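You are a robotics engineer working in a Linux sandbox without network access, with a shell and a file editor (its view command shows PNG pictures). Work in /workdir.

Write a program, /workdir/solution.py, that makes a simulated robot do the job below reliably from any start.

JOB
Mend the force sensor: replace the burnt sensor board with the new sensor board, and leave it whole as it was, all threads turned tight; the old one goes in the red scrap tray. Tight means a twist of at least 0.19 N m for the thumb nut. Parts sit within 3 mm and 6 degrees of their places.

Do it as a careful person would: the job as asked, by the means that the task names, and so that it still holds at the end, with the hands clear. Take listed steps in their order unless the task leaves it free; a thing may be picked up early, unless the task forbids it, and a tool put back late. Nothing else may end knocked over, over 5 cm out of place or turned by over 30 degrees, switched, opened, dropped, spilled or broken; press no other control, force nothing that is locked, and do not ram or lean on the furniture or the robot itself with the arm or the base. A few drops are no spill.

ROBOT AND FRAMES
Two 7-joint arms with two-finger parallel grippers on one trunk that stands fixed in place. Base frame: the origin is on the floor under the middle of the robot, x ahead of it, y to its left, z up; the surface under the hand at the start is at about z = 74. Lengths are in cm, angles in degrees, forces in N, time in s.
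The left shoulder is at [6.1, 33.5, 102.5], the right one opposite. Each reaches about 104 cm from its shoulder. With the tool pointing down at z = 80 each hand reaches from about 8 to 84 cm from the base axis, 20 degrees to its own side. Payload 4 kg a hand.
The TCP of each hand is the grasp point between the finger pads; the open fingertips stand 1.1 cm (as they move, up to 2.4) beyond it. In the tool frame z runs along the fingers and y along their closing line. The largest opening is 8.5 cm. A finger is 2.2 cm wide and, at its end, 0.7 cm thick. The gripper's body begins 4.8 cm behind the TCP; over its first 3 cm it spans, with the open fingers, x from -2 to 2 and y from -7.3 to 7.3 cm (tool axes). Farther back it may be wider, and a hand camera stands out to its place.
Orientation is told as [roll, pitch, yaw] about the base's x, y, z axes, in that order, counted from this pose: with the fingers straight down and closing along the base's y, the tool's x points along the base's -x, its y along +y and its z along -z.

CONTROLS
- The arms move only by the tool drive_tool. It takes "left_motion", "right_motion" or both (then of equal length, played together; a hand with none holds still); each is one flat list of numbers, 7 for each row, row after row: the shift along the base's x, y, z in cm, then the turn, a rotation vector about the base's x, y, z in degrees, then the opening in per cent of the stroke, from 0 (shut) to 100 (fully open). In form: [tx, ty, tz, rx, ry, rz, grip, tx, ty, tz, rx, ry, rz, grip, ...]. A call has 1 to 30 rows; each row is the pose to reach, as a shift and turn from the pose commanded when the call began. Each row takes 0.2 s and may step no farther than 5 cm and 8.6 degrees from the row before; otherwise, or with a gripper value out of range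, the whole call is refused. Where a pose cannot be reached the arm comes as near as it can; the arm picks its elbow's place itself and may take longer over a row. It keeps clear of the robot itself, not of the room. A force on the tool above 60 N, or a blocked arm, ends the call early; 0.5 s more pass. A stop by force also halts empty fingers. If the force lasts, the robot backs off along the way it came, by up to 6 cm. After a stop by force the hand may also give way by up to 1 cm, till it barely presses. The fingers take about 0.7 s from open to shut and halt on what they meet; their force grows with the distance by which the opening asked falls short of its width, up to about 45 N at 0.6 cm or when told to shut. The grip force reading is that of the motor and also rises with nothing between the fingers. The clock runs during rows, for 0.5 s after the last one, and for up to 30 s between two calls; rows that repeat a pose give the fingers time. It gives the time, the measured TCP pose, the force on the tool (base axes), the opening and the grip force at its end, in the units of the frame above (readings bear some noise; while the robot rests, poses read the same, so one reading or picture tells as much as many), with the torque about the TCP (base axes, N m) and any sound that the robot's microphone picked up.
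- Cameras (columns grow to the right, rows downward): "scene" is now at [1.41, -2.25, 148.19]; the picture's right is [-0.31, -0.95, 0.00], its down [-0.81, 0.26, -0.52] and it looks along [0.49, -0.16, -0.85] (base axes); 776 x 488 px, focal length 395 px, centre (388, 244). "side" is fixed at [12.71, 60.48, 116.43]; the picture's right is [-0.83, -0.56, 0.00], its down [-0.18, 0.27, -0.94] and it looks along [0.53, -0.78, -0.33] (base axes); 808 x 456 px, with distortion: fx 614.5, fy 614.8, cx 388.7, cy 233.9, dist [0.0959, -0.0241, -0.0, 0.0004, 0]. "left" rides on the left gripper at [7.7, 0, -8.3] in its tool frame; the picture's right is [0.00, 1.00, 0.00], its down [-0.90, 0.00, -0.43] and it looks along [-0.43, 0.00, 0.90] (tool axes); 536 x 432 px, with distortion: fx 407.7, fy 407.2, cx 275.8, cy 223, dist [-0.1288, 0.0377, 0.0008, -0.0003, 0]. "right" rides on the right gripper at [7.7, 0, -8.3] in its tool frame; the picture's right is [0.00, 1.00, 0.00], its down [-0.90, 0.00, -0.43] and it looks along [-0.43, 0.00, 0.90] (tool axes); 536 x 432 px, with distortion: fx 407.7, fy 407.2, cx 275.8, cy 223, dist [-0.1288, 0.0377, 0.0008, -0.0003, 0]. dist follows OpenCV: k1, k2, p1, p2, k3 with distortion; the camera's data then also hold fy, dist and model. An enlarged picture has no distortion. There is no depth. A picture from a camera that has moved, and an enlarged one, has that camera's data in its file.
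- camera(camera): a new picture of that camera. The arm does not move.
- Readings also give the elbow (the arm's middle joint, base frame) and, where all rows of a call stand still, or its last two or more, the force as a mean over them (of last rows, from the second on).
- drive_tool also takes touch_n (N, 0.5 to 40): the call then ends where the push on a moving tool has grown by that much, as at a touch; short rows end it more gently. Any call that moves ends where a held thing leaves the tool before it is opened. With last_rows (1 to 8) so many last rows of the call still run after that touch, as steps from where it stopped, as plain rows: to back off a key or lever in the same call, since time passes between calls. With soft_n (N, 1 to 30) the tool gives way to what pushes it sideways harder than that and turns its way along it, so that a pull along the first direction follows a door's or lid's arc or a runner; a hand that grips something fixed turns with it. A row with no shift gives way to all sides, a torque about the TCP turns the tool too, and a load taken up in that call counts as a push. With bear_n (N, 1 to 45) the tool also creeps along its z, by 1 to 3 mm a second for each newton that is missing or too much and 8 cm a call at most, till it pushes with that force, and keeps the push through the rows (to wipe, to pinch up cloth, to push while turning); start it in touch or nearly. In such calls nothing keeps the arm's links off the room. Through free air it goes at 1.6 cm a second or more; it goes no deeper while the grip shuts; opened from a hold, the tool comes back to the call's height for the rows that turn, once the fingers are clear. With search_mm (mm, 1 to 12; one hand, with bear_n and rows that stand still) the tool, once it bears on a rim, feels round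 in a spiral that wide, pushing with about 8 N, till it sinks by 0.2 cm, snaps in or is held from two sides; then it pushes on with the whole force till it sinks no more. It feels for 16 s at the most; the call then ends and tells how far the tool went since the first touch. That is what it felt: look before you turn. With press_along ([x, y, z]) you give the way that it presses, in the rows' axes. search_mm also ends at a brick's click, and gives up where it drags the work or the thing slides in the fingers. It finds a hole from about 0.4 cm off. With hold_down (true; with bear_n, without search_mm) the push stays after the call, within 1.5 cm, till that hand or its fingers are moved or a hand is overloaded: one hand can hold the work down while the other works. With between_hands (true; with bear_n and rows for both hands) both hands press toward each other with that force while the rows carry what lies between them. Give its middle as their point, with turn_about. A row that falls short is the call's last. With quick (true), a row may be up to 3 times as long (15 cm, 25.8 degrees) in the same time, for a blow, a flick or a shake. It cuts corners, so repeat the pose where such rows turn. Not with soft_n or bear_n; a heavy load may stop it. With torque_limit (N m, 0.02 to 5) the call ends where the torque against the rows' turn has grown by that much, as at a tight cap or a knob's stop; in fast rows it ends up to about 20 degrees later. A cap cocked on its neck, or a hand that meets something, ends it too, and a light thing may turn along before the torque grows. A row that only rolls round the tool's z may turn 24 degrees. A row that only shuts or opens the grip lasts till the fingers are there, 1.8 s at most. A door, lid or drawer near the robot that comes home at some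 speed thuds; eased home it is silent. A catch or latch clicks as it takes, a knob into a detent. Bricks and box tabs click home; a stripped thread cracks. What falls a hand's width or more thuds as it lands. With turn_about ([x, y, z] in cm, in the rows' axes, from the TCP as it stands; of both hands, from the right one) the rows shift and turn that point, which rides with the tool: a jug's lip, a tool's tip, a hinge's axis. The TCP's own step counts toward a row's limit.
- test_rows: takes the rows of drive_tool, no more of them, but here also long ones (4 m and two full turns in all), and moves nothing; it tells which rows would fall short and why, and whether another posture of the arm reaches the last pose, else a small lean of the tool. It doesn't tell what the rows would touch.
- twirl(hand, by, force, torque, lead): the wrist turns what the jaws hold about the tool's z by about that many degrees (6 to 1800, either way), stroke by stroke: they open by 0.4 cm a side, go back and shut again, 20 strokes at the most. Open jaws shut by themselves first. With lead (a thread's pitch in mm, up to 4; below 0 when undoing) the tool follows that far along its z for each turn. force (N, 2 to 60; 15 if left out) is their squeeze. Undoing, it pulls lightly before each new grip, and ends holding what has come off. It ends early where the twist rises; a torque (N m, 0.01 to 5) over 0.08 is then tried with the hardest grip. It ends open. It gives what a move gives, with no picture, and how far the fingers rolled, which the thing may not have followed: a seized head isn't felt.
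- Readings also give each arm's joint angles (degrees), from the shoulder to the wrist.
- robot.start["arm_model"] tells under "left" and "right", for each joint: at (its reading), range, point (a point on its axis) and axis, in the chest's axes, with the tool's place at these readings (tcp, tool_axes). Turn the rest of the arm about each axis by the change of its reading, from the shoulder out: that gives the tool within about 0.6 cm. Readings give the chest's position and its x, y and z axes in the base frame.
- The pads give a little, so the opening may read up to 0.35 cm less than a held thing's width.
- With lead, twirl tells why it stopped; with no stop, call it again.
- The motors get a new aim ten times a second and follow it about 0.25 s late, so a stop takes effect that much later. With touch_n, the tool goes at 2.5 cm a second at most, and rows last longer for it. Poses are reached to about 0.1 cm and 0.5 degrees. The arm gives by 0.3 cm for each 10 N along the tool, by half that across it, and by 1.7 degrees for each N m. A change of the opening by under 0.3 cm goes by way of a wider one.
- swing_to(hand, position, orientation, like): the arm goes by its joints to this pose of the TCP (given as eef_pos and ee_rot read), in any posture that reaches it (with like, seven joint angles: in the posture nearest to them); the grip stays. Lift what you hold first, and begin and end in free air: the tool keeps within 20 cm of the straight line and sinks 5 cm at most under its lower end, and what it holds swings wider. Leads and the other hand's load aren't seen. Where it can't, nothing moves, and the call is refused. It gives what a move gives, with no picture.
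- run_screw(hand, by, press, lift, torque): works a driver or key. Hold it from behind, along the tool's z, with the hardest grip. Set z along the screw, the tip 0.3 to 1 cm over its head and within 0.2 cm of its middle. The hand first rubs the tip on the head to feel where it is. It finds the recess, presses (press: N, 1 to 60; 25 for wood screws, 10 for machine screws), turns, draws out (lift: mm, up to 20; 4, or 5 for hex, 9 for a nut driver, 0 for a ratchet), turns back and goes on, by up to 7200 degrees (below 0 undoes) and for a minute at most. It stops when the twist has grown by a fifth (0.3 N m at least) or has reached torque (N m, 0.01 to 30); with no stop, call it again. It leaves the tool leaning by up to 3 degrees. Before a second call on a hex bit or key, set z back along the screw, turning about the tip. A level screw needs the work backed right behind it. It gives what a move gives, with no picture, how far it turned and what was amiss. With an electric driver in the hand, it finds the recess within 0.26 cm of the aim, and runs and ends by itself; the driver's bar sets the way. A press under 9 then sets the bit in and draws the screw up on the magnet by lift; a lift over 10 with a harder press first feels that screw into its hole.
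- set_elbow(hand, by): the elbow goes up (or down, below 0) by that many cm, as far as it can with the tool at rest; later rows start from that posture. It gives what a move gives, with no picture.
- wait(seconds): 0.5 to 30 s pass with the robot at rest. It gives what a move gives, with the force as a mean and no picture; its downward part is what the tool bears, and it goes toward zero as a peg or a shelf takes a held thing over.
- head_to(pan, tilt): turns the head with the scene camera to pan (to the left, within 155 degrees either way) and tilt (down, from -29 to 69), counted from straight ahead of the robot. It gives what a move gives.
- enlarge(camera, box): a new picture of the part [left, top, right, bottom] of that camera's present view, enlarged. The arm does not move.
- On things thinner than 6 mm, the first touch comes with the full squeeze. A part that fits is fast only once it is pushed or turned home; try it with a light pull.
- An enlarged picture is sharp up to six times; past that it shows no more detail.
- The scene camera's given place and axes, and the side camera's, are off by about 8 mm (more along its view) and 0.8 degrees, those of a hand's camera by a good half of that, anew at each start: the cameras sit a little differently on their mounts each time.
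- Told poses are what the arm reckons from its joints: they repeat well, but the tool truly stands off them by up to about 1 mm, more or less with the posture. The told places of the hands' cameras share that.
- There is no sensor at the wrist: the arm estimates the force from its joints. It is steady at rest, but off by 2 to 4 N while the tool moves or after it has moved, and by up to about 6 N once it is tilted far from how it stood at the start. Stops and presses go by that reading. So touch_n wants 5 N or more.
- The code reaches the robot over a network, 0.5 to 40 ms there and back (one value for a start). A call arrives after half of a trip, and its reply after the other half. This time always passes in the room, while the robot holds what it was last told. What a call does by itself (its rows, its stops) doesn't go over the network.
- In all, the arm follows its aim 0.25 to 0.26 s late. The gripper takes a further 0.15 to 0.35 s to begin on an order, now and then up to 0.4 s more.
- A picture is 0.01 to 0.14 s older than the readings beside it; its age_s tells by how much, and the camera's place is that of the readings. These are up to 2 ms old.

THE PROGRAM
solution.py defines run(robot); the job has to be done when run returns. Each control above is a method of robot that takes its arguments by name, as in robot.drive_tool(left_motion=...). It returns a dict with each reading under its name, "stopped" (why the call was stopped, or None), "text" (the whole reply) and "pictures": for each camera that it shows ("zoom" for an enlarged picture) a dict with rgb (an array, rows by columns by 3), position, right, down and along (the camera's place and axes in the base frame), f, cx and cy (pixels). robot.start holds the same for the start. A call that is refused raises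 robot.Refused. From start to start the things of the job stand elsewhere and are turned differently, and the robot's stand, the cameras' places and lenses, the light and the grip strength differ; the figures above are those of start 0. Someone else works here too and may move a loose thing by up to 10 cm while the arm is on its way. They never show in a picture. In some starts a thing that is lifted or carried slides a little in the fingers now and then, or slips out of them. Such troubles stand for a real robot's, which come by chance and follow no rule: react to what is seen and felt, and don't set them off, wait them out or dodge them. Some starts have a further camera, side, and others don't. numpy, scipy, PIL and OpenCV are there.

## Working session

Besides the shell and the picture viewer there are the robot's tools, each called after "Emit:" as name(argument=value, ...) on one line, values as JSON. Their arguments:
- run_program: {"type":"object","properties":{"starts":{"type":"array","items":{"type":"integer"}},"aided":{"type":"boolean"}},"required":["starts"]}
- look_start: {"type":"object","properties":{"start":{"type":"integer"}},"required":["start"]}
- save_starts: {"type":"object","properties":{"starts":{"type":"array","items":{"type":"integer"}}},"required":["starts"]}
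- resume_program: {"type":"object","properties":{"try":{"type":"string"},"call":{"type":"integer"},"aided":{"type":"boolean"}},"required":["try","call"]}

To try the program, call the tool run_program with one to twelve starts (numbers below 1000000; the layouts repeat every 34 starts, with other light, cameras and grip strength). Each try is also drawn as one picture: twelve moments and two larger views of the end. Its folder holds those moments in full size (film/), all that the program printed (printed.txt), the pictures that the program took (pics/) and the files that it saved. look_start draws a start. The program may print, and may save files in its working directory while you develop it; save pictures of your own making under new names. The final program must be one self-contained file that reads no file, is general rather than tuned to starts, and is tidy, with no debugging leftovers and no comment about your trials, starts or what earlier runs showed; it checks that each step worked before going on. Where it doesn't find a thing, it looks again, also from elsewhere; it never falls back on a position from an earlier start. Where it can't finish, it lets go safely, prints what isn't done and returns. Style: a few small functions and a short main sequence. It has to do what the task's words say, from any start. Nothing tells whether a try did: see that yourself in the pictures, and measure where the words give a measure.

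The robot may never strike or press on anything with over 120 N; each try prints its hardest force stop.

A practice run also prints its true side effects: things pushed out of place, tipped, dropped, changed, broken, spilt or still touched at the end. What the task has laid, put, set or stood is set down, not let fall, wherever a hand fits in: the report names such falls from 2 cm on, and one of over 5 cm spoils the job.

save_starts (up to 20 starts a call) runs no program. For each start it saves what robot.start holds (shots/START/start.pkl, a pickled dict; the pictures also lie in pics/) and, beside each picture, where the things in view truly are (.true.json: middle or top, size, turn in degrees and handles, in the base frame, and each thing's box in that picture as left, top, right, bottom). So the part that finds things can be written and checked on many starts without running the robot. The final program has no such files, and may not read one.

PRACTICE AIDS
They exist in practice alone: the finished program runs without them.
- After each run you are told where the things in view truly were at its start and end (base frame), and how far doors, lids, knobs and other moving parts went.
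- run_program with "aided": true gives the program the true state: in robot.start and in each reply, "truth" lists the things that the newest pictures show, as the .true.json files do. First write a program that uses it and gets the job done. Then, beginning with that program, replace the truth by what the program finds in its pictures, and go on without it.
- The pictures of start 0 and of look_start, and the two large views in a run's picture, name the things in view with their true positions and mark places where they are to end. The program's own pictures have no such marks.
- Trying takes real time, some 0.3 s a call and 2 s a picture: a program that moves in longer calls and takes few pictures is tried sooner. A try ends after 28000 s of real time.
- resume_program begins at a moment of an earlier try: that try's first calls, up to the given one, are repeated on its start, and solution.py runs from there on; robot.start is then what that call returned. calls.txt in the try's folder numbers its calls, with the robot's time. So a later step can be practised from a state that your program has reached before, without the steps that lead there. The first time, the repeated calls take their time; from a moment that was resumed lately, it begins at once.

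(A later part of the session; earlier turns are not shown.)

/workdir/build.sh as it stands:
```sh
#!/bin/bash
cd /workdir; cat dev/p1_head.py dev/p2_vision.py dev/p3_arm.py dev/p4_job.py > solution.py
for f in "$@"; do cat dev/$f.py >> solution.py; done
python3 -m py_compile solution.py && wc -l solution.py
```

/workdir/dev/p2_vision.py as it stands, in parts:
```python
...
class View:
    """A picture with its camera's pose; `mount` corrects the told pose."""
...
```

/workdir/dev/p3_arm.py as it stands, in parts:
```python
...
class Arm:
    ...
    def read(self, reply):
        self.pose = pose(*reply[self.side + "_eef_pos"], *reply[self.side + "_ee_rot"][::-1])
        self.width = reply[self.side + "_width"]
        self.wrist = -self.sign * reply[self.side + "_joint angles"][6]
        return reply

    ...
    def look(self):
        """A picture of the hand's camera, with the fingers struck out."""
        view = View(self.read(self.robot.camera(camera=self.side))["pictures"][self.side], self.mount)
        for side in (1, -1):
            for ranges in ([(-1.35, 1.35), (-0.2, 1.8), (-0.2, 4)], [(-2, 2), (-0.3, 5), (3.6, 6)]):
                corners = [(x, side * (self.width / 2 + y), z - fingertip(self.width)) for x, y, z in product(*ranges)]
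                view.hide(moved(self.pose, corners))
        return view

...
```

```bash
cd /workdir && cat dev/p4_job.py && cat dev/tools.py && cat mont.py && cat summ.py && ls runs
```

```text
# ---------------------------------------------------------------- the bench

Grasp = namedtuple("Grasp", "cost hand opening")
STROKE = 250
TIGHT = 0.3


class Bench:
    """What is known of the table and the things on it, and the ways to handle them."""

    def __init__(self, robot):
        self.robot = robot
        self.arms = [Arm(robot, "right"), Arm(robot, "left")]
        self.arm = self.fitter = self.arms[0]
        self.table = 74.0
        self.sensor = None
        self.parts = [BURNT, SPACER, CROSS, SEAL, COVER, *NUTS]
        self.places = {}
        self.head_mount = np.eye(4)

    @property
    def cruise(self):
        """A height of the TCP at which a load passes over the sensor."""
        return self.table + 14.3

    def travel(self, target):
        self.arm.travel(target, self.cruise)

    def use(self, arm):
        """Go on with that arm, with the other one out of the way."""
        if arm is not self.arm:
            self.travel(self.arm.rest)
            self.arm = arm

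    # ------------------------------------------------------------ finding things

    def overview(self):
        view = View(self.robot.camera(camera="scene")["pictures"]["scene"], self.head_mount)
        view.keep_to_table()
        return view

    def hide_sensor(self, view):
        for solid in sensor_solids(self.parts):
            view.hide(moved(self.sensor, hull_points(solid)))
        return view

    def find_sensor(self):
        solids = sensor_solids(self.parts)
        marks = [*solids[:2], solids[3], solids[-1]]
        for arm in self.arms:
            arm.travel(arm.rest, self.cruise)
        for pan, tilt in ((0, 54), (25, 48), (-25, 48)):
            self.robot.head_to(pan=pan, tilt=tilt)
            overview = self.overview()
            rough = candidates(overview, marks, self.table, least=0.2)
            if rough:
                break
        else:
            raise Setback("the sensor is nowhere to be seen")
        self.sensor = rough[0]
        self.arm = self.fitter = min(self.arms, key=lambda arm: arm.stretch(self.sensor))
        self.feel_table()
        self.arm.opening = 8.5
        self.travel(at_height(self.arm.handy(self.sensor), self.cruise + 5))
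        view = self.arm.look()
        closer = candidates(view, marks, self.table, least=0.2)
        if not closer:
            raise Setback("the hand's camera does not show the sensor")
        self.sensor = self.arm.calibrate(solids, fit([view], solids, closer[0])[0], self.cruise)
        seen, true = (moved(inv(overview.told @ self.head_mount), moved(p, (0, 0, 7))) for p in (rough[0], self.sensor))
        aim = np.eye(4)
        aim[:3, :3] = Rotation.from_rotvec(np.cross(seen, true) / norm(seen) / norm(true)).as_matrix()
        self.head_mount = self.head_mount @ aim

    def feel_table(self):
        spot = self.free_spot(next(iter(NUTS)), [self.arm]) @ pose(z=fingertip(3))
        self.arm.opening = 3
        self.travel(pose(z=2) @ spot)
        if not self.arm.feel(pose(z=-2) @ spot):
            raise Setback("the table is not where it should be")
        self.table = self.arm.pose[2, 3] - fingertip(3)

    def free_spot(self, thing, arms):
        """A bare place on the table near the sensor that these arms reach."""
        bare = cv2.medianBlur((self.overview().from_above("table", self.table) > 0.5).astype(np.uint8), 3)
        room = cv2.distanceTransform(bare, cv2.DIST_L2, 5) * CELL
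        distance = norm(MAP - self.sensor[:2, 3], axis=2)
        good = (distance > 15) & (MAP[..., 0] > 34) & (MAP[..., 0] < self.sensor[0, 3] + 1)
        for arm in arms:
            good &= np.abs(norm(MAP - arm.shoulder[:2], axis=2) - 52) < 16
        for other, place in self.places.items():
            if other is not thing:
                room = np.minimum(room, norm(MAP - place[:2, 3], axis=2) - other.width / 2)
        lack = np.maximum((6 if thing in NUTS else 8.5) - room, 0)
        cost = np.where(good & (lack < 2), distance + 20 * lack, np.inf)
        if not np.isfinite(cost.min()):
            raise Setback("there is no free place on the table")
        return arms[0].handy(pose(*MAP.reshape(-1, 2)[cost.argmin()], self.table, yaw_of(self.sensor)))

    def recognise(self, view, thing, near):
        """The pose of a loose thing in a picture of the hand's camera, or None."""
        face, guesses = thing.solids[-1], []
        if apart(near, self.sensor) < 9 and thing is not TRAY:
            level = level_of(self.parts)
            guesses = [self.sensor @ pose(NUTS.get(thing, 0), 0, z) for z in np.arange(level, STUD_TOP + 0.5, 0.8)]
            fits = [fit([view], thing.solids, guess, (0.3, 0.3, 0.5, 3, 4, 2)) for guess in guesses]
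            place, share = max(fits, key=lambda found: found[1])
            if share > 0.65 and colour_share(view, face, place) > 0.7:
                return place
        self.hide_sensor(view)
        for other, place in self.places.items():
            if other is not thing and other in NUTS:
                view.hide(moved(place, hull_points(KNURL)))
        for guess in candidates(view, [face], self.table, near, least=0.15 if thing is TRAY else 0.3):
            place, share = fit([view], thing.solids, guess)
            if share > 0.5 and colour_share(view, face, place) > 0.6:
                return pose(*place[:3, 3], yaw_of(guess)) if thing in NUTS else place
        return None

    def guesses(self, thing):
        """Places to look for a thing: where it was, where the head sees its like, and all round the sensor."""
        last = self.places.get(thing)
        if last is not None:
            yield last
        self.travel(self.arm.rest)
        view = self.hide_sensor(self.overview())
        yield from candidates(view, thing.solids[-1:], self.table, last, least=0.15)
        for x, y in ((6, 0), (4, -18), (4, 18), (-14, 12), (-14, -12)):
            yield pose(x, y) @ self.sensor

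    def find(self, thing):
        """Look a loose thing up from close by, with an arm that reaches it."""
        for guess in self.guesses(thing):
            if guess[0, 3] > self.sensor[0, 3] + 16:
                continue
            self.use(self.arm_for(thing, guess))
            self.arm.opening = 8.5
            self.travel(at_height(upright(self.plan_grasp(self.arm, thing, guess).hand), self.cruise))
            place = self.recognise(self.arm.look(), thing, guess)
            if place is not None:
                if not self.arm.calibrated:
                    place = self.arm.calibrate(thing.solids, place, self.cruise)
                self.places[thing] = place
                return place
        raise Setback(f"the {thing.name} is nowhere to be seen")

    def sensor_shows(self, parts):
        """Look whether the last of these parts sits in its place on the others."""
        part = parts[-1]
        seat = self.sensor @ pose(NUTS.get(part, 0), 0, level_of(parts[:-1]))
        self.use(self.fitter)
        self.travel(at_height(seat, self.cruise) @ pose(1))
        view = self.arm.look()
        place, share = fit([view], part.solids, seat, (0.3, 0.3, 0.3, 3, 0, 0))
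        return share > 0.5 and norm(place[:3, 3] - seat[:3, 3]) < 0.3 and colour_share(view, part.solids[-1], place) > 0.5

    # ------------------------------------------------------------ picking up and setting down

    def plan_grasp(self, arm, thing, place):
        """The plainest grasp that is within reach and clear of the sensor; a cost below 1 means square on."""
        obstacles = moved(self.sensor, np.vstack([hull_points(s) for s in sensor_solids(self.parts)]))
        turns, shifts = (range(0, 360, 30), [0]) if thing in NUTS else ((0, 180), (0, -1, 1, -2, 2, -2.7, 2.7))
        fits = ((0.6, 0), (0.35, 0), (0.25, 0.3))
        best = Grasp(np.inf, None, None)
        for roll, pitch, (gap, shallow), shift in product((0, -3, 3), (0, -8, 8, -16, 16), fits, shifts):
            for turn in turns:
                tip = (0.5 if thing in NUTS else 0.22) + shallow + 0.02 * abs(pitch) + 0.05 * abs(roll)
                hand = place @ pose(shift, 0, tip, turn, pitch, roll) @ pose(z=fingertip(thing.width))
                opening = thing.width + 2 * gap
                cost = (1.5 * abs(shift) + 0.3 * abs(pitch) + 2 * abs(roll) + (0.6 - gap) + 8 * shallow
                        + abs(wrap(yaw_of(hand) - yaw_of(arm.rest))) / 400
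                        + max(abs(arm.wrist_angle(hand)) - 135, 0) + 20 * max(arm.stretch(pose(z=3) @ hand), 0)
                        + 60 * max(0.2 - clearance(hand, opening, obstacles), 0))
                if cost < best.cost:
                    best = Grasp(cost, hand, opening)
            if best.cost < 1:
                break
        return best

    def carrier(self, thing):
        """The arm that takes a thing to where it belongs."""
        if thing is BURNT and TRAY in self.places:
            return min(self.arms, key=lambda arm: arm.stretch(self.places[TRAY]))
        return self.fitter

    def arm_for(self, thing, place):
        return min(self.arms, key=lambda arm: self.plan_grasp(arm, thing, place).cost + 6 * (arm is not self.carrier(thing)))

    def pick(self, thing):
        """Find a loose thing and lift it; tells whether it is held square on."""
        place = self.find(thing)
        if self.arm_for(thing, place) is not self.arm:
            place = self.find(thing)
        arm = self.arm
        grasp = self.plan_grasp(arm, thing, place)
        for _ in range(3):
            arm.opening = grasp.opening
            self.travel(pose(z=3) @ grasp.hand)
            place = self.recognise(arm.look(), thing, place)
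            if place is None:
                raise Setback(f"the {thing.name} is no longer where it was")
            self.places[thing], before, grasp = place, grasp, self.plan_grasp(arm, thing, place)
            if apart(before.hand, grasp.hand) < 1 and abs(wrap(yaw_of(before.hand) - yaw_of(grasp.hand))) < 6:
                break
        if grasp.cost > 40:
            raise Setback(f"the fingers cannot get at the {thing.name}")
        self.take(thing, place, grasp)
        return grasp.cost < 1

    def take(self, thing, place, grasp):
        """Bring the fingers down round a thing, grip it and draw it straight up."""
        arm = self.arm
        arm.opening = grasp.opening
        self.travel(pose(z=2) @ grasp.hand)
        if arm.feel(grasp.hand, step=0.3, force=8) > 0.25:
            raise Setback(f"the fingers met something on the way to the {thing.name}")
        arm.grip(thing, place)
        if thing in self.parts:
            self.parts.remove(thing)
        on_studs = apart(place, self.sensor) < 5
        rise = max(self.table + STUD_TOP + 0.8 - place[2, 3], 1) if on_studs else 3
        if arm.feel(pose(z=rise) @ arm.pose, step=0.5, force=20) > 0.5:
            raise Setback(f"the {thing.name} is stuck")

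    def set_down(self, place):
        """Lower the load until it lies at that place, and let go."""
        arm = self.arm
        hand = arm.reachable(arm.handy(place @ pose(yaw=yaw_of(inv(arm.held)))) @ pose(yaw=-yaw_of(inv(arm.held))) @ inv(arm.held))
        self.travel(pose(z=3.5) @ hand)
        if arm.feel(arm.reachable(pose(z=0.8) @ hand), step=0.5, force=8) > 0.6 or arm.feel(pose(z=-0.4) @ hand) > 1.4:
            raise Setback(f"something lies where the {arm.load.name} was to go")
        self.places[arm.load] = at_height(upright(arm.pose @ arm.held), place[2, 3])
        arm.release()
        arm.go(arm.reachable(pose(z=3.5) @ arm.pose))

    def park(self):
        """Put the load on a free place of the table."""
        self.set_down(self.free_spot(self.arm.load, [self.arm, self.carrier(self.arm.load)]))

    def fetch(self, thing):
        """End with the thing held square on by its carrier, by way of the table if need be."""
        for _ in range(4):
            if self.pick(thing) and self.arm is self.carrier(thing):
                return
            self.park()
        raise Setback(f"no good hold on the {thing.name}")

    def line_up(self, place):
        """Hold the load at that pose over the studs, as the hand's camera shows it."""
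        arm = self.arm
        self.travel(place @ pose(z=0.5 - arm.held[2, 3]))
        if not arm.measure_load() or tilt_of(arm.held) > 8 or arm.stretch(place @ inv(arm.held)) > 0.4:
            raise Setback(f"the {arm.load.name} has shifted in the fingers")
        if arm.load in NUTS:
            arm.held = pose(*arm.held[:3, 3])
        for _ in range(3):
            arm.go(place @ inv(arm.held), step=0.5)
            if apart(arm.pose @ arm.held, place) < 0.04:
                break

    def recover(self):
        """After a setback: end with an empty hand that is clear of the things."""
        arm = self.arm
        arm.read(self.robot.wait(seconds=1))
        if arm.load:
            self.places[arm.load] = at_height(upright(arm.pose @ arm.held), self.table)
            low = (arm.pose @ arm.held)[2, 3] < self.table + STUD_TOP - 0.7
            if arm.width < arm.load.width - 0.6:
                arm.load = None
            elif low and apart(arm.pose, self.sensor) < 3:
                arm.release()
        elif 1 < arm.width and arm.opening < arm.width:
            arm.release()
        arm.go(arm.reachable(at_height(arm.pose, max(self.cruise, arm.pose[2, 3]))), step=2)
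        if arm.load:
            self.park()

    # ------------------------------------------------------------ the steps of the job

    def find_tray(self):
        found = candidates(self.hide_sensor(self.overview()), TRAY.solids, self.table)
        if not found:
            self.travel(self.arm.rest)
            raise Setback("the scrap tray is nowhere to be seen")
        self.places[TRAY] = found[0]

    def nut_grasp(self, nut, undone=0.0):
        """The hand's pose round a nut that is undone by so many degrees, with the fingertips above the plate's boss."""
        tip = level_of(self.parts) + max(1.0, 0.5 + PITCH * undone / 360)
        return self.sensor @ pose(NUTS[nut], 0, tip + fingertip(nut.width))

    def reach_nut(self, nut, wrist):
        arm = self.fitter
        self.use(arm)
        hand, arm.opening = arm.with_wrist(self.nut_grasp(nut), wrist), 3.5
        self.travel(pose(z=2.5) @ hand)
        if arm.feel(hand, step=0.4, force=8) > 0.3:
            raise Setback(f"the fingers met something on the way to the {nut.name}")

    def unscrew(self, nut):
        arm = self.fitter
        self.reach_nut(nut, -STROKE / 2)
        for undone in range(0, THREAD_DEGREES + 1500, STROKE):
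            arm.stroke(self.nut_grasp(nut, min(undone, THREAD_DEGREES)), STROKE + 10, 0)
            if undone + 3 * STROKE > THREAD_DEGREES and arm.pulls_free():
                arm.load, arm.held = nut, pose(z=-0.5 - fingertip(nut.width))
                self.parts.remove(nut)
                return
        raise Setback(f"the {nut.name} does not come off")

    def take_off(self, part):
        """Take the uppermost part off the sensor and lay it on the table."""
        if part not in self.parts:
            if apart(self.find(part), self.sensor) > 12:
                return
            self.pick(part)
        elif part in NUTS:
            self.unscrew(part)
        elif self.sensor_shows(self.parts):
            seat = self.sensor @ pose(z=level_of(self.parts[:-1]))
            self.take(part, seat, Grasp(0, seat @ pose(z=0.22 + fingertip(part.width)), part.width + 1.2))
        else:
            raise Setback(f"the {part.name} is not the uppermost part")
        self.park()

    def scrap(self, thing):
        """Lay a thing in the scrap tray."""
        self.travel(self.arm.rest)
        self.find_tray()
        if not self.in_tray(thing):
            self.fetch(thing)
            self.travel(at_height(self.arm.handy(self.places[TRAY]), self.cruise - 4))
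            view = self.arm.look()
            view.hide(moved(self.arm.pose @ self.arm.held, hull_points(thing.solids[-1]._replace(r=3.2))))
            tray = self.recognise(view, TRAY, self.places[TRAY])
            if tray is None:
                raise Setback("the scrap tray is no longer where it was")
            self.places[TRAY] = tray
            self.set_down(tray @ pose(z=0.4))
            if not self.in_tray(thing):
                raise Setback(f"the {thing.name} is not seen in the tray")

    def in_tray(self, thing):
        tray = self.places[TRAY]
        if apart(self.places[thing], tray) > 9:
            return False
        self.use(self.carrier(thing))
        self.travel(at_height(self.arm.handy(tray), self.cruise))
        found = candidates(self.arm.look(), thing.solids, self.table + 0.4, tray, least=0.15)
        return bool(found) and apart(found[0], tray) < 4

    def put_on(self, part):
        """Slide a plate down the studs onto the stack."""
        arm, seat = self.fitter, self.sensor @ pose(z=level_of(self.parts))
        there = part in self.places and apart(self.places[part], seat) < 3 and self.sensor_shows(self.parts + [part])
        if not there:
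            self.fetch(part)
            for x, y in ((0, 0), (0, 0), (0.15, 0), (-0.15, 0), (0, 0.15), (0, -0.15)):
                self.line_up(self.sensor @ pose(x, y, STUD_TOP + 0.4))
                if arm.feel(self.sensor @ pose(x, y, STUD_TOP - 1.2) @ inv(arm.held), force=7) < 0.55:
                    break
            else:
                raise Setback(f"the {part.name} does not go onto the studs")
            arm.feel(pose(z=0.6) @ seat @ inv(arm.held), step=0.4, force=10)
            arm.feel(pose(z=-0.35) @ seat @ inv(arm.held))
            self.places[part] = seat
            arm.release()
            if not self.sensor_shows(self.parts + [part]):
                raise Setback(f"the {part.name} does not sit in its place")
        self.parts.append(part)
        del self.places[part]

    def start_thread(self, nut):
        """Set the held nut on its stud and turn it until it holds against a pull."""
        arm = self.fitter
        for x, y in ((0, 0), (0, 0), (0.1, 0), (-0.1, 0)):
            tip = arm.with_wrist(self.sensor @ pose(NUTS[nut], 0, STUD_TOP), STROKE / 2) @ pose(x, y)
            self.line_up(tip @ pose(z=0.4))
            arm.feel(tip @ pose(z=-0.5) @ inv(arm.held), step=0.1, force=5)
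            axis = at_height(tip, (arm.pose @ arm.held)[2, 3])
            arm.drive([(axis @ pose(yaw=-STROKE * k / 30) @ inv(arm.held), 0) for k in range(30)], bear_n=5)
            if not arm.pulls_free():
                arm.load = None
                return
        raise Setback(f"the {nut.name} does not catch its thread")

    def screw_on(self, nut):
        arm = self.fitter
        if nut in self.parts:
            self.reach_nut(nut, 0)
        else:
            self.fetch(nut)
            self.start_thread(nut)
            self.parts.append(nut)
            del self.places[nut]
            for undone in range(THREAD_DEGREES - STROKE, STROKE, -STROKE):
                arm.stroke(self.nut_grasp(nut, undone), 10 - STROKE, 2.1)
            arm.set_opening(3.5)
            arm.roll(60 - arm.wrist)
        for _ in range(8):
            reply = arm.read(self.robot.twirl(hand=arm.side, by=720, lead=10 * PITCH, torque=TIGHT))
            arm.opening = arm.width
            if "torque" in (reply["stopped"] or "") and abs(reply["fingers rolled"]) < 15:
                break
        else:
            raise Setback(f"the {nut.name} does not get tight")
        if not self.sensor_shows([part for part in self.parts if part is not nut] + [nut]):
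            raise Setback(f"the {nut.name} does not sit on the tool plate")


# ---------------------------------------------------------------- the job

def attempt(bench, step, *args, tries=6):
    """Do a step, beginning anew after a setback; gives the last setback if it never worked."""
    for _ in range(tries):
        try:
            return step(*args)
        except (Setback, bench.robot.Refused) as setback:
            trouble = setback
            print("Setback:", trouble)
            if step != bench.recover:
                attempt(bench, bench.recover, tries=3)
    return trouble


def run(robot):
    bench = Bench(robot)
    steps = [("find the sensor", bench.find_sensor), ("find the scrap tray", bench.find_tray)]
    steps += [(f"take off the {part.name}", bench.take_off, part) for part in (*NUTS, COVER, SEAL, CROSS, SPACER, BURNT)]
    steps += [(f"lay the {BURNT.name} in the scrap tray", bench.scrap, BURNT)]
    steps += [(f"put on the {part.name}", bench.put_on, part) for part in (BOARD, SPACER, CROSS, SEAL, COVER)]
    steps += [(f"screw the {nut.name} tight", bench.screw_on, nut) for nut in NUTS]
    for done, (_, *step) in enumerate(steps):
        if attempt(bench, *step):
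            print("Not done:", "; ".join(name for name, *_ in steps[done:]))
            break
    else:
        print("The force sensor is mended.")
    attempt(bench, bench.travel, bench.arm.rest, tries=2)
import json,glob,sys,time,pickle
from PIL import Image
exec(open('/workdir/dev/p1_head.py').read()); exec(open('/workdir/dev/p2_vision.py').read())
np.set_printoptions(precision=3,suppress=True,linewidth=170)
def load(f):
    p=json.load(open(f.replace('.png','.json'))); p={k:(np.array(v) if isinstance(v,list) else v) for k,v in p.items()}
    p['rgb']=np.array(Image.open(f).convert('RGB')); return p
CAM=np.eye(4); CAM[:3]=np.transpose([[0,1,0],[.9026,0,.4305],[.4305,0,-.9026],[-7.73,0,8.42]])
def hview(f,w=8.5,mount=np.eye(4)):
    v=View(load(f),mount); v.hand=v.told@np.linalg.inv(CAM)
    t=fingertip(w)
    for sg in(1,-1):
        v.hide(moved(v.hand,[(x,sg*(w/2+y),z-t) for x in(-1.3,1.3) for y in(-.2,1.7) for z in(-.2,4)]))
        v.hide(moved(v.hand,[(x,sg*(w/2+y),z-t) for x in(-2,2) for y in(0,5) for z in(3.6,6)]))
    return v
def draw(v,solids,place,sc=2):
    im=cv2.resize(np.clip(v.rgb,0,255).astype(np.uint8),None,fx=sc,fy=sc,interpolation=cv2.INTER_CUBIC)
    m=cv2.resize(v.clear,None,fx=sc,fy=sc)==0; im[m]=im[m]*0.7+np.array([50,0,50])
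    for u in v.project(moved(place,visible_edges(v,solids,place)[0])):
        cv2.circle(im,tuple(np.round(((u+.5)*sc-.5)*16).astype(int)),16,(255,0,255),-1,cv2.LINE_AA,4)
    return im
def grid(ims,cols,out='/workdir/v/a.png'):
    h=max(i.shape[0] for i in ims); w=max(i.shape[1] for i in ims)
    M=np.zeros((h*((len(ims)+cols-1)//cols),w*cols,3),np.uint8)
    for k,i in enumerate(ims): M[k//cols*h:k//cols*h+i.shape[0],k%cols*w:k%cols*w+i.shape[1]]=i
    Image.fromarray(M).save(out)
def six(M): return np.r_[M[:3,3],Rotation.from_matrix(M[:3,:3]).as_euler('xyz',degrees=True)[::-1]]
def truth(s,name):
    for f in glob.glob(f'/workdir/shots/{s%34}/pics/*.true.json'):
        for t in json.load(open(f))['things']:
            if t['name']==name and 'centre' in t: return pose(*t['centre'][:2],t['foot_top_z'][0],t['yaw'])
FULL=[BURNT,SPACER,CROSS,SEAL,COVER,*NUTS]; NUT=list(NUTS)[0]
import sys
from PIL import Image
def mont(files,out,cols=3,scale=1.0):
    ims=[Image.open(f).convert('RGB') for f in files]
    w=int(max(i.width for i in ims)*scale);h=int(max(i.height for i in ims)*scale)
    M=Image.new('RGB',(w*cols,h*((len(ims)+cols-1)//cols)))
    for k,i in enumerate(ims):
        M.paste(i.resize((int(i.width*scale),int(i.height*scale)),Image.LANCZOS),(k%cols*w,k//cols*h))
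    M.save(out)
if __name__=='__main__':
    mont(sys.argv[4:],sys.argv[1],int(sys.argv[2]),float(sys.argv[3]))
import json,glob,pickle,os
for s in range(34):
    T={}
    for f in glob.glob(f'shots/{s}/pics/*.true.json'):
        for t in json.load(open(f))['things']:
            if 'centre' in t: T[(t['name'],tuple(t['centre']))]=t
    d=pickle.load(open(f'shots/{s}/start.pkl','rb'))
    print('==',s,list(d['pictures']),d['left_eef_pos'],d['right_eef_pos'],d['head pan, tilt'],d['chest position'], d['pictures']['left']['rgb'].shape,d['pictures']['left']['f'],d['pictures']['scene']['f'])
    for (n,c),t in sorted(T.items()):
        if n in('spacer frame','measuring cross','dust seal','tool plate','thumb nut','burnt sensor board'):
            print(f" {n[:6]}{c}{t['yaw']:.0f}",end='')
    print()
    for (n,c),t in sorted(T.items()):
        if n not in('spacer frame','measuring cross','dust seal','tool plate','thumb nut','burnt sensor board'):
            print('    ',n,c,t['size'],t['yaw'],t['tilt'])
003_start0
004_start0
005_start0
006_start0
007_start0
008_start1
008_start14
008_start19
008_start23
008_start3
008_start7
009_start0
009_start4
010_start0
010_start4
011_start0
011_start1
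011_start14
011_start19
```

```bash
cd /workdir && python3 - <<'E'
p='dev/p3_arm.py'; s=open(p).read()
s=s.replace('View(self.read(self.robot.camera(camera=self.side))["pictures"][self.side], self.mount)','View(self.robot.camera(camera=self.side)["pictures"][self.side], self.mount)')
open(p,'w').write(s)
E
./build.sh log short; cat runs/011_start0/log.txt | cut -c1-220; grep -rn "fingers rolled" runs/*/printed.txt | head -3
```

```text
993 solution.py
   0.0 #0 >> find_sensor 
   2.8 #1       drive r 11  [36.02, -46.02, 101.95] [-0.1, 0.1, -90.3] w 8.53 0.1 F [1.3, 0.6, 1.2] j [-66, 105, 99]
   5.6 #2       drive l 11  [35.95, 46.01, 101.98] [0.2, -0.1, 90.3] w 8.53 0.0 F [-0.2, 0.8, -0.6] j [6, 107, 114]
   6.8 #3       head_to {'pan': 0, 'tilt': 54}
   6.8 #4       camera {'camera': 'scene'}
   6.8 #4    candidates  [s,s,s,s] 74.00 -> [[ 64.5 -14.6  74.   90.    0.    0. ]] 
   6.8 #5       camera {'camera': 'scene'}
  11.8 #6       drive r 14  [50.08, -10.4, 78.39] [0.0, -0.2, -89.7] w 3.04 0.0 F [1.3, -1.3, 1.9] j [-40, 94, 30]
  15.6 #7       drive r 27 {'touch_n': 6} [50.09, -10.38, 76.36] [0.0, -0.2, -89.7] w 3.04 0.0 F [2.2, -1.5, 1.4] j [-39, 95, 29] TOUCH
  16.9 #8       drive r 14 {'touch_n': 6} [50.1, -10.37, 76.36] [0.0, -0.2, -89.7] w 3.04 0.1 F [2.3, -1.4, 1.3] j [-39, 95, 29] TOUCH
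  16.9 #8    feel_table  -> None 74.012
  18.8 #9       drive r 7  [64.45, -14.59, 93.25] [-0.2, 0.4, -90.3] w 8.53 0.1 F [-0.3, -1.1, 1.8] j [-44, 55, 54]
  18.8 #10       camera {'camera': 'right'}
runs/005_start0/printed.txt:18:     ['fingers rolled: -360.0', 'strokes: 4']
runs/005_start0/printed.txt:21:     ['fingers rolled: -360.0', 'strokes: 4']
runs/005_start0/printed.txt:24:     ['fingers rolled: -360.0', 'strokes: 4']
```

Emit:
run_program(starts=[0,19], aided=true)

```text
start 0: the program ran to its end; ended at 155 s after 93 calls; force stops 0; side effects: none; picture: runs/012_start0/film.png
truly, at the start (base frame, cm): new sensor board middle [56.5, -20.3, 74.5], turned 108.0 degrees; spacer frame middle [64.5, -15.0, 78.5], turned -90.0 degrees; measuring cross middle [64.5, -15.0, 79.6], turned -90.0 degrees; dust seal middle [64.5, -15.0, 80.6], turned -90.0 degrees; tool plate middle [64.5, -15.0, 82.0], turned -90.0 degrees; thumb nut middle [64.5, -11.2, 83.0], turned -90.0 degrees; thumb nut middle [64.5, -18.8, 83.0], turned -90.0 degrees; burnt sensor board middle [64.5, -15.0, 77.5], turned -90.0 degrees; red scrap tray top [76.0, 15.0, 74.4], turned -90.0 degrees; sensor housing middle [64.5, -15.0, 78.5], turned -90.0 degrees; tennis ball middle [69.4, -50.8, 77.7], turned -82.0 degrees
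truly, at the end (base frame, cm): new sensor board middle [76.3, 14.9, 74.9], turned -90.0 degrees; spacer frame middle [64.6, -14.9, 78.5], turned -88.0 degrees; measuring cross middle [64.6, -14.9, 79.6], turned -88.0 degrees; dust seal middle [64.6, -14.9, 80.6], turned -88.0 degrees; tool plate middle [64.6, -14.9, 82.0], turned -88.0 degrees; thumb nut middle [64.5, -11.1, 83.1], turned 173.0 degrees; thumb nut middle [64.8, -18.7, 83.0], turned -88.0 degrees; burnt sensor board middle [64.6, -14.9, 77.5], turned -88.0 degrees; red scrap tray top [76.0, 15.0, 74.4], turned -90.0 degrees; red scrap tray middle [76.0, 15.0, 75.5], turned -90.0 degrees; sensor housing middle [64.6, -14.9, 78.5], turned -88.0 degrees; tennis ball middle [69.4, -50.8, 77.7], turned -82.0 degrees; white dish middle [69.4, -50.8, 75.2], turned -82.0 degrees
49s #29 Setback: the fingers missed the new sensor board
94s #58 False
real 141

start 19: the program ran to its end; ended at 137 s after 85 calls; force stops 0; side effects: none; picture: runs/012_start19/film.png
truly, at the start (base frame, cm): new sensor board middle [74.5, 6.2, 74.5], turned -57.0 degrees; spacer frame middle [64.5, 5.0, 78.5], turned -90.0 degrees; measuring cross middle [64.5, 5.0, 79.6], turned -90.0 degrees; dust seal middle [64.5, 5.0, 80.6], turned -90.0 degrees; tool plate middle [64.5, 5.0, 82.0], turned -90.0 degrees; thumb nut middle [64.5, 8.8, 83.0], turned -90.0 degrees; thumb nut middle [64.5, 1.2, 83.0], turned -90.0 degrees; burnt sensor board middle [64.5, 5.0, 77.5], turned -90.0 degrees; red scrap tray top [76.0, 35.0, 74.4], turned -90.0 degrees; sensor housing middle [64.5, 5.0, 78.5], turned -90.0 degrees; tennis ball middle [77.1, -30.0, 77.7], turned -124.0 degrees; white dish middle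 [77.1, -30.0, 75.2], turned -124.0 degrees
truly, at the end (base frame, cm): new sensor board middle [65.4, 13.6, 75.3], turned -11.0 degrees; spacer frame middle [64.5, 5.0, 78.5], turned -90.0 degrees; measuring cross middle [64.5, 5.0, 79.6], turned -90.0 degrees; dust seal middle [64.5, 5.0, 80.6], turned -90.0 degrees; tool plate middle [64.5, 5.0, 82.0], turned -90.0 degrees; thumb nut middle [64.5, 8.8, 83.0], turned -90.0 degrees; thumb nut middle [64.5, 1.2, 83.1], turned 166.0 degrees; burnt sensor board middle [64.5, 5.0, 77.5], turned -90.0 degrees; red scrap tray top [76.0, 35.0, 74.4], turned -90.0 degrees; sensor housing middle [64.5, 5.0, 78.5], turned -90.0 degrees; red scrap tray middle [76.0, 35.0, 75.5], turned -90.0 degrees; leaflet middle [94.7, 0.1, 87.3], turned -91.0 degrees
98s #61 False
122s #75 Setback: the new sensor board slipped out of the fingers
133s #83 Setback: the new sensor board is no longer where it was
real 127
```

```bash
cd /workdir && cat runs/012_start0/log.txt | cut -c1-200 | tail -n +14
```

```text
  18.5 #10    candidates  [s,s,s,s] 74.01 -> [[ 64.5  -14.6   74.01  90.     0.     0.  ]] 
  18.5 #10    fit [] [s,s,s,s] [ 64.5  -14.6   74.01  90.     0.     0.  ] -> [[ 64.57 -14.74  74.01  89.97   0.     0.  ],0.95] 
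  24.5 #11       drive r 22  [64.62, -13.74, 88.3] [0.2, -0.2, 90.1] w 8.53 0.1 F [0.0, -0.6, 1.0] j [-4, 60, -110]
  24.5 #12       camera {'camera': 'right'}
  27.4 #13       drive r 11  [65.54, -14.79, 92.25] [0.2, 0.1, 179.9] w 8.53 0.1 F [0.5, -0.4, 0.9] j [-24, 54, -27]
  27.4 #14       camera {'camera': 'right'}
  30.2 #15       drive r 11  [68.16, -15.72, 88.37] [-0.2, 0.1, -89.9] w 8.53 0.1 F [-0.1, -1.3, 1.6] j [-40, 49, 59]
  30.2 #16       camera {'camera': 'right'}
  31.9 #17       drive r 2  [61.05, -15.74, 88.31] [0.2, -0.1, -90.1] w 8.53 0.0 F [0.2, -2.1, 2.5] j [-43, 70, 50]
  31.9 #18       camera {'camera': 'right'}
  31.9 #18    fit [,,,] [s,s,s,s] [ 64.57 -14.74  74.01 -90.03   0.     0.  ] -> [[ 64.44 -15.02  74.01 -89.94   0.     0.  ],0.90] 
  31.9 #18    calibrate right [s,s,s,s] [ 64.57 -14.74  74.01  89.97   0.     0.  ] -> [ 64.44 -15.02  74.01 -89.94   0.     0.  ] [ 0.07  0.19  0.32 -0.45 -0.38 -0.16]
  31.9 #18 >> find_tray 
  31.9 #19       camera {'camera': 'scene'}
  31.9 #19    candidates  [s] 74.01 -> [[76.5  14.5  74.01 90.    0.    0.  ]] 
  31.9 #19 >> pick  new sensor board
  35.9 #20       drive r 11  [35.98, -45.93, 101.95] [0.2, 0.0, -90.0] w 8.53 0.0 F [-1.9, -1.1, 0.9] j [-62, 106, 102]
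  35.9 #21       camera {'camera': 'scene'}
  35.9 #21    candidates  [s] 74.01 -> [[ 57.   -20.6   74.01 110.     0.     0.  ]] 
  38.8 #22       drive r 9  [58.05, -23.68, 88.23] [-0.7, 0.2, -70.1] w 8.53 0.0 F [1.4, -1.1, 0.9] j [-48, 81, 72]
  38.8 #23       camera {'camera': 'right'}
  38.8 #23    candidates  [s] 74.01 -> [[ 56.4  -20.3   74.01 110.     0.     0.  ]] 
  38.8 #23    fit [] [s] [ 56.4  -20.3   74.01 110.     0.     0.  ] -> [[ 56.44 -20.31  74.01 108.24   0.     0.  ],0.96] 
  38.8 #23    colour_share  s [ 56.44 -20.31  74.01 108.24   0.     0.  ] -> 1.00 
  38.8 #23    recognise   new sensor board -> [ 56.44 -20.31  74.01 108.24   0.     0.  ] [([56.5, -20.3, 74.5], 108.0, 0)]
  40.7 #24       drive r 3  [57.29, -23.47, 79.96] [3.3, 15.9, -72.0] w 6.32 0.1 F [-0.1, -2.6, 1.6] j [-52, 88, 78]
  40.7 #25       camera {'camera': 'right'}
  40.7 #25    candidates  [s] 74.01 -> [[ 56.4  -20.3   74.01 110.     0.     0.  ]] 
  40.7 #25    fit [] [s] [ 56.4  -20.3   74.01 110.     0.     0.  ] -> [[ 56.47 -20.37  74.01 108.15   0.     0.  ],0.96] 
  40.7 #25    colour_share  s [ 56.47 -20.37  74.01 108.15   0.     0.  ] -> 1.00 
  40.7 #25    recognise   new sensor board -> [ 56.47 -20.37  74.01 108.15   0.     0.  ] [([56.5, -20.3, 74.5], 108.0, 0)]
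  40.7 #25 >> take  new sensor board [ 56.47 -20.37  74.01 108.15   0.     0.  ] G(17.6 [ 57.39 -23.48  76.87 -71.85  16.     3.  ] 6.3)
  42.0 #26       drive r 1  [57.41, -23.47, 78.91] [3.2, 15.9, -71.5] w 6.32 0.1 F [-1.5, -1.0, 1.6] j [-51, 88, 79]
  44.7 #27       drive r 7 {'touch_n': 8} [57.37, -23.53, 76.82] [2.9, 16.0, -71.9] w 6.32 0.0 F [-0.6, -2.3, 1.9] j [-50, 88, 78]
  46.4 #28       drive r 1  [57.44, -23.43, 77.56] [3.1, 16.1, -71.7] w 0.0 34.7 F [-4.1, -3.7, 14.6] j [-51, 88, 78]
  48.8 #29       drive r 1  [57.45, -23.44, 77.59] [3.2, 16.1, -71.7] w 7.03 0.1 F [-0.9, -2.4, 2.4] j [-51, 88, 78]
  48.8 #29 !! Setback: the fingers missed the new sensor board
  48.8 #29 >> recover 
  50.3 #30       wait {'seconds': 1}
  51.5 #31       drive r 1  [57.45, -23.44, 77.59] [3.2, 16.1, -71.7] w 7.83 0.0 F [-1.0, -2.2, 2.8] j [-51, 88, 78]
  53.2 #32       drive r 6  [57.35, -23.51, 87.62] [2.9, 16.1, -71.9] w 7.83 0.0 F [-0.6, -0.5, 0.0] j [-56, 84, 80]
  53.2 #32 >> pick  new sensor board
  54.6 #33       drive r 3  [57.39, -23.49, 88.28] [0.1, -0.1, -72.0] w 8.53 0.0 F [1.0, 0.2, 1.5] j [-48, 84, 70]
  54.6 #34       camera {'camera': 'right'}
  54.6 #34    candidates  [s] 74.01 -> [[ 55.8  -19.4   74.01 140.     0.     0.  ]] 
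  54.6 #34    fit [] [s] [ 55.8  -19.4   74.01 140.     0.     0.  ] -> [[ 55.66 -19.36  74.01 143.05   0.     0.  ],0.96] 
  54.6 #34    colour_share  s [ 55.66 -19.36  74.01 143.05   0.     0.  ] -> 1.00 
  54.6 #34    recognise   new sensor board -> [ 55.66 -19.36  74.01 143.05   0.     0.  ] [([55.7, -19.3, 74.5], 143.0, 0)]
  57.0 #35       drive r 8  [55.71, -19.31, 79.1] [-0.2, 0.2, -37.0] w 7.03 0.1 F [1.3, 0.5, 1.9] j [-51, 89, 90]
  57.0 #36       camera {'camera': 'right'}
  57.0 #36    candidates  [s] 74.01 -> [[ 55.5  -19.4   74.01 140.     0.     0.  ]] 
  57.0 #36    fit [] [s] [ 55.5  -19.4   74.01 140.     0.     0.  ] -> [[ 55.66 -19.31  74.01 143.38   0.     0.  ],0.93] 
  57.0 #36    colour_share  s [ 55.66 -19.31  74.01 143.38   0.     0.  ] -> 1.00 
  57.0 #36    recognise   new sensor board -> [ 55.66 -19.31  74.01 143.38   0.     0.  ] [([55.7, -19.3, 74.5], 143.0, 0)]
  57.0 #36 >> take  new sensor board [ 55.66 -19.31  74.01 143.38   0.     0.  ] G(0.1 [ 55.66 -19.31  76.18 -36.62   0.     0.  ] 7.0)
  58.1 #37       drive r 1  [55.65, -19.32, 78.23] [0.2, -0.2, -36.5] w 7.03 0.0 F [0.5, 0.3, 1.3] j [-50, 90, 90]
  60.0 #38       drive r 7 {'touch_n': 8} [55.67, -19.31, 76.12] [-0.1, 0.2, -36.5] w 7.03 0.1 F [0.9, -1.1, 0.4] j [-48, 90, 89]
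  61.9 #39       drive r 1  [55.65, -19.32, 76.22] [-0.2, 0.1, -36.5] w 5.8 43.6 F [0.3, -1.2, 0.2] j [-49, 90, 89]
  63.6 #40       drive r 6 {'touch_n': 20} [55.64, -19.36, 79.19] [-0.1, 0.1, -36.5] w 5.8 44.8 F [-0.9, -1.6, 0.3] j [-51, 90, 90]
  63.6 #40 >> line_up  [ 64.44 -15.02  85.01 -89.94   0.     0.  ]
  66.3 #41       drive r 11  [64.47, -15.02, 87.71] [0.1, -0.1, -90.1] w 5.8 44.3 F [0.3, -1.9, 0.2] j [-42, 61, 53]
  66.3 #42       camera {'camera': 'right'}
  66.3 #42    fit [] [s] [ 64.47 -15.02  85.5  -90.1   -0.1    0.1 ] -> [[ 64.43 -15.09  85.29 -90.08   0.41   0.12],0.96] 
  66.3 #42    measure_load right -> True [ 0.07 -0.04 -2.42  0.02  0.51  0.02] world [ 64.43 -15.09  85.29 -90.08   0.41   0.12] [([64.4, -15.1, 85.7], 90.0, 0)]
  67.1 #43       drive r 1  [64.44, -14.9, 87.43] [0.1, -0.6, -90.0] w 5.8 43.7 F [-0.5, -2.9, 0.4] j [-41, 61, 53]
  67.8 #44       drive r 1  [64.54, -14.92, 87.48] [-0.2, -0.5, -90.1] w 5.8 44.0 F [0.2, -3.6, 0.0] j [-41, 60, 53]
  68.6 #45       drive r 1  [64.5, -14.9, 87.46] [-0.3, -0.5, -90.1] w 5.8 44.2 F [-0.4, -2.7, -0.7] j [-41, 60, 53]
  68.6 #46       camera {'camera': 'scene'}
  68.6 #46 >> set_down  [ 62.1   -0.2   74.01 -89.94   0.     0.  ]
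  70.9 #47       drive r 8  [62.07, -0.15, 79.9] [0.5, -0.5, -89.5] w 5.8 43.9 F [-1.7, -2.4, 1.2] j [-38, 54, 42]
  72.7 #48       drive r 6 {'touch_n': 8} [62.22, -0.1, 77.27] [0.0, -0.5, -90.0] w 5.8 43.6 F [-1.2, -2.9, 0.7] j [-37, 54, 41]
  75.2 #49       drive r 9 {'touch_n': 6} [62.14, -0.09, 76.48] [0.0, 0.0, -90.0] w 5.8 44.3 F [-1.0, -1.6, 1.0] j [-37, 54, 41] TOUCH
  76.3 #50       drive r 1  [62.1, -0.13, 76.45] [-0.1, -0.6, -90.0] w 6.59 0.0 F [-0.4, -0.5, 0.7] j [-37, 54, 41]
  77.1 #51       drive r 1  [62.07, -0.18, 80.0] [-0.3, -0.4, -90.0] w 6.59 0.1 F [-0.3, -1.2, 1.3] j [-38, 53, 42]
  83.0 #52       drive r 27  [64.48, -11.19, 87.92] [-0.1, -0.2, 75.3] w 3.53 0.0 F [0.6, 0.0, 1.3] j [-1, 58, -125]
  84.9 #53       drive r 7 {'touch_n': 8} [64.44, -11.2, 85.54] [-0.1, -0.1, 75.5] w 3.53 0.1 F [0.0, -0.5, 0.5] j [-1, 60, -125]
  85.8 #54       drive r 1  [64.45, -11.19, 85.52] [0.2, 0.2, 70.6] w 3.53 0.0 F [-1.5, -1.7, 0.2] j [1, 59, -129]
  86.7 #55       drive r 2  [64.42, -11.18, 85.5] [-0.2, 0.1, 70.7] w 3.53 0.1 F [-1.3, -1.8, 0.5] j [1, 60, -130]
  87.9 #56       drive r 1  [64.55, -11.22, 85.53] [-0.4, 0.1, 70.6] w 2.39 44.7 F [1.6, -0.9, 0.2] j [1, 60, -130]
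  92.6 #57       drive r 12  [64.48, -11.08, 85.62] [0.5, -0.5, -29.5] w 2.39 44.3 F [-0.6, -0.1, 1.2] j [-60, 59, 102]
  94.5 #58       drive r 7 {'touch_n': 7} [64.39, -11.09, 85.63] [0.4, -0.2, -29.5] w 2.39 44.7 F [-1.8, -0.6, 0.9] j [-60, 59, 102] TOUCH
  94.5 #58    pulls_free right -> False 
  94.5 #58 !! False
  94.5 #58 >> recover 
  96.0 #59       wait {'seconds': 1}
  97.2 #60       drive r 1  [64.42, -11.24, 85.66] [0.5, -0.5, -29.5] w 3.19 0.0 F [-0.6, -0.5, 1.2] j [-60, 60, 102]
  98.1 #61       drive r 2  [64.49, -11.28, 88.33] [0.5, -0.5, -29.5] w 3.19 0.2 F [0.9, -1.3, 0.4] j [-61, 58, 104]
  98.1 #61 >> scrap  new sensor board
 101.0 #62       drive r 12  [35.95, -45.86, 101.99] [-0.1, 0.0, -90.0] w 3.19 0.1 F [0.3, -2.1, 0.8] j [-82, 105, 87]
 101.0 #62 >> find_tray 
 101.0 #63       camera {'camera': 'scene'}
 101.0 #63    candidates  [s] 74.01 -> [[76.5  14.5  74.01 90.    0.    0.  ]] 
 101.0 #63    in_tray  new sensor board -> False 
 101.0 #63 >> pick  new sensor board
 102.0 #64       drive r 1  [35.95, -46.11, 102.0] [-0.4, -0.1, -89.9] w 3.19 0.1 F [-0.6, -1.6, 1.2] j [-82, 105, 87]
 107.0 #65       drive l 22  [62.13, -0.21, 88.36] [-0.1, -0.1, -89.9] w 8.53 0.0 F [0.1, 0.2, 0.2] j [33, 49, -108]
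 107.0 #66       camera {'camera': 'left'}
 107.0 #66    candidates  [s] 74.01 -> [[62.1  -0.2  74.01 90.    0.    0.  ]] 
 107.0 #66    fit [] [s] [62.1  -0.2  74.01 90.    0.    0.  ] -> [[62.09 -0.51 74.01 89.03  0.    0.  ],0.69] 
 107.0 #66    colour_share  s [62.09 -0.51 74.01 89.03  0.    0.  ] -> 1.00 
 107.0 #66    recognise   new sensor board -> [62.09 -0.51 74.01 89.03  0.    0.  ] [([62.1, -0.2, 74.5], 90.0, 0)]
 108.0 #67       drive l 1  [62.03, -1.42, 88.23] [-0.1, -0.1, -91.1] w 8.53 0.1 F [1.0, 0.7, 0.0] j [33, 47, -108]
 108.0 #68       camera {'camera': 'left'}
 110.8 #69       drive l 11  [63.12, -0.58, 92.38] [0.0, 0.3, 179.0] w 8.53 0.1 F [1.6, 0.6, -0.8] j [18, 40, -24]
 110.8 #70       camera {'camera': 'left'}
 113.5 #71       drive l 11  [58.53, 0.58, 88.29] [0.2, -0.3, 89.0] w 8.53 0.0 F [2.5, 0.8, -0.4] j [-2, 59, 58]
 113.5 #72       camera {'camera': 'left'}
 114.5 #73       drive l 2  [65.66, 0.38, 88.33] [0.1, -0.2, 89.0] w 8.53 0.1 F [0.2, 1.1, 0.3] j [-2, 35, 62]
 114.5 #74       camera {'camera': 'left'}
 114.5 #74    fit [,,,] [s] [62.09 -0.51 74.01 89.03  0.    0.  ] -> [[62.06 -0.13 74.01 89.77  0.    0.  ],0.97] 
 114.5 #74    calibrate left [s] [62.09 -0.51 74.01 89.03  0.    0.  ] -> [62.06 -0.13 74.01 89.77  0.    0.  ] [-0.02 -0.25 -0.59 -0.12 -0.17 -0.21]
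 116.2 #75       drive l 4  [62.12, -0.18, 79.2] [0.0, 0.3, 89.5] w 7.03 0.1 F [-0.1, 0.6, 0.1] j [0, 54, 60]
 116.2 #76       camera {'camera': 'left'}
 116.2 #76    candidates  [s] 74.01 -> [[62.1  -0.2  74.01 90.    0.    0.  ]] 
 116.2 #76    fit [] [s] [62.1  -0.2  74.01 90.    0.    0.  ] -> [[62.1  -0.17 74.01 89.77  0.    0.  ],0.94] 
 116.2 #76    colour_share  s [62.1  -0.17 74.01 89.77  0.    0.  ] -> 1.00 
 116.2 #76    recognise   new sensor board -> [62.1  -0.17 74.01 89.77  0.    0.  ] [([62.1, -0.2, 74.5], 90.0, 0)]
 122.7 #77       drive l 28  [62.0, -0.1, 79.15] [0.1, -0.1, -89.7] w 7.03 0.0 F [1.3, 0.6, -0.7] j [32, 56, -105]
 122.7 #78       camera {'camera': 'left'}
 122.7 #78    candidates  [s] 74.01 -> [[62.1  -0.2  74.01 90.    0.    0.  ]] 
 122.7 #78    fit [] [s] [62.1  -0.2  74.01 90.    0.    0.  ] -> [[62.02 -0.11 74.01 89.79  0.    0.  ],0.95] 
 122.7 #78    colour_share  s [62.02 -0.11 74.01 89.79  0.    0.  ] -> 1.00 
 122.7 #78    recognise   new sensor board -> [62.02 -0.11 74.01 89.79  0.    0.  ] [([62.1, -0.2, 74.5], 90.0, 0)]
 129.3 #79       drive l 28  [62.1, -0.11, 79.17] [-0.2, 0.0, 89.7] w 7.03 0.2 F [0.7, 0.8, -1.7] j [-1, 55, 59]
 129.3 #80       camera {'camera': 'left'}
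 129.3 #80    candidates  [s] 74.01 -> [[62.1  -0.2  74.01 90.    0.    0.  ]] 
 129.3 #80    fit [] [s] [62.1  -0.2  74.01 90.    0.    0.  ] -> [[62.1  -0.18 74.01 89.64  0.    0.  ],0.92] 
 129.3 #80    colour_share  s [62.1  -0.18 74.01 89.64  0.    0.  ] -> 1.00 
 129.3 #80    recognise   new sensor board -> [62.1  -0.18 74.01 89.64  0.    0.  ] [([62.1, -0.2, 74.5], 90.0, 0)]
 129.3 #80 >> take  new sensor board [62.1  -0.18 74.01 89.64  0.    0.  ] G(0.4 [ 62.1   -0.18  76.18 -90.36   0.     0.  ] 7.0)
 135.8 #81       drive l 28  [62.09, -0.18, 78.12] [0.0, 0.1, -90.6] w 7.03 0.0 F [0.3, 1.0, 0.4] j [33, 56, -104]
 137.7 #82       drive l 7 {'touch_n': 8} [62.09, -0.2, 76.15] [0.0, 0.1, -90.1] w 7.03 0.1 F [0.7, 1.0, 1.2] j [33, 56, -104]
 139.4 #83       drive l 1  [62.09, -0.22, 76.2] [0.0, 0.1, -90.1] w 5.8 44.2 F [0.8, 0.7, 1.1] j [32, 56, -104]
 141.1 #84       drive l 6 {'touch_n': 20} [62.04, -0.15, 79.29] [0.0, 0.1, -90.1] w 5.8 44.5 F [0.1, 1.4, -1.2] j [33, 55, -105]
 146.8 #85       drive l 26  [76.66, 14.45, 84.65] [-2.8, 0.9, 89.9] w 5.8 44.4 F [0.5, 0.0, 0.8] j [6, 18, 77]
 146.8 #86       camera {'camera': 'left'}
 146.8 #86    candidates  [s] 74.01 -> [[76.2  14.8  74.01 90.    0.    0.  ]] 
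 146.8 #86    fit [] [s] [76.2  14.8  74.01 90.    0.    0.  ] -> [[76.18 14.93 74.01 89.84  0.    0.  ],0.96] 
 146.8 #86    colour_share  s [76.18 14.93 74.01 89.84  0.    0.  ] -> 1.00 
 146.8 #86    recognise   scrap tray -> [76.18 14.93 74.01 89.84  0.    0.  ] [([76.0, 15.0, 75.5], -90.0, 0)]
 146.8 #86 >> set_down  [76.18 14.93 74.41 89.84  0.    0.  ]
 148.0 #87       drive l 2  [76.01, 15.01, 79.77] [-0.2, -0.2, 89.9] w 5.8 44.5 F [0.9, 2.3, 0.4] j [6, 17, 77]
 149.6 #88       drive l 5 {'touch_n': 8} [76.27, 14.94, 77.3] [-0.1, 0.2, 89.9] w 5.8 44.8 F [0.5, 1.2, 0.0] j [6, 17, 77]
 151.7 #89       drive l 8 {'touch_n': 6} [76.29, 14.94, 76.63] [0.1, 0.3, 90.4] w 5.8 44.6 F [-1.0, 1.4, 4.9] j [6, 16, 76]
 153.2 #90       drive l 1  [76.29, 14.93, 76.63] [0.1, 0.3, 90.4] w 6.59 0.0 F [0.7, 0.7, 0.1] j [6, 17, 76]
 154.1 #91       drive l 1  [76.11, 14.98, 79.72] [-0.9, 0.2, 90.5] w 6.59 0.1 F [0.2, 1.3, -0.2] j [6, 21, 76]
 155.3 #92       drive l 3  [76.25, 14.9, 88.29] [-3.4, 1.2, 89.9] w 6.59 0.1 F [1.0, 1.2, -0.5] j [5, 19, 77]
 155.3 #93       camera {'camera': 'left'}
 155.3 #93    candidates  [s] 74.41 -> [[76.2  15.1  74.41 90.    0.    0.  ]] 
 155.3 #93    in_tray  new sensor board -> True 
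```

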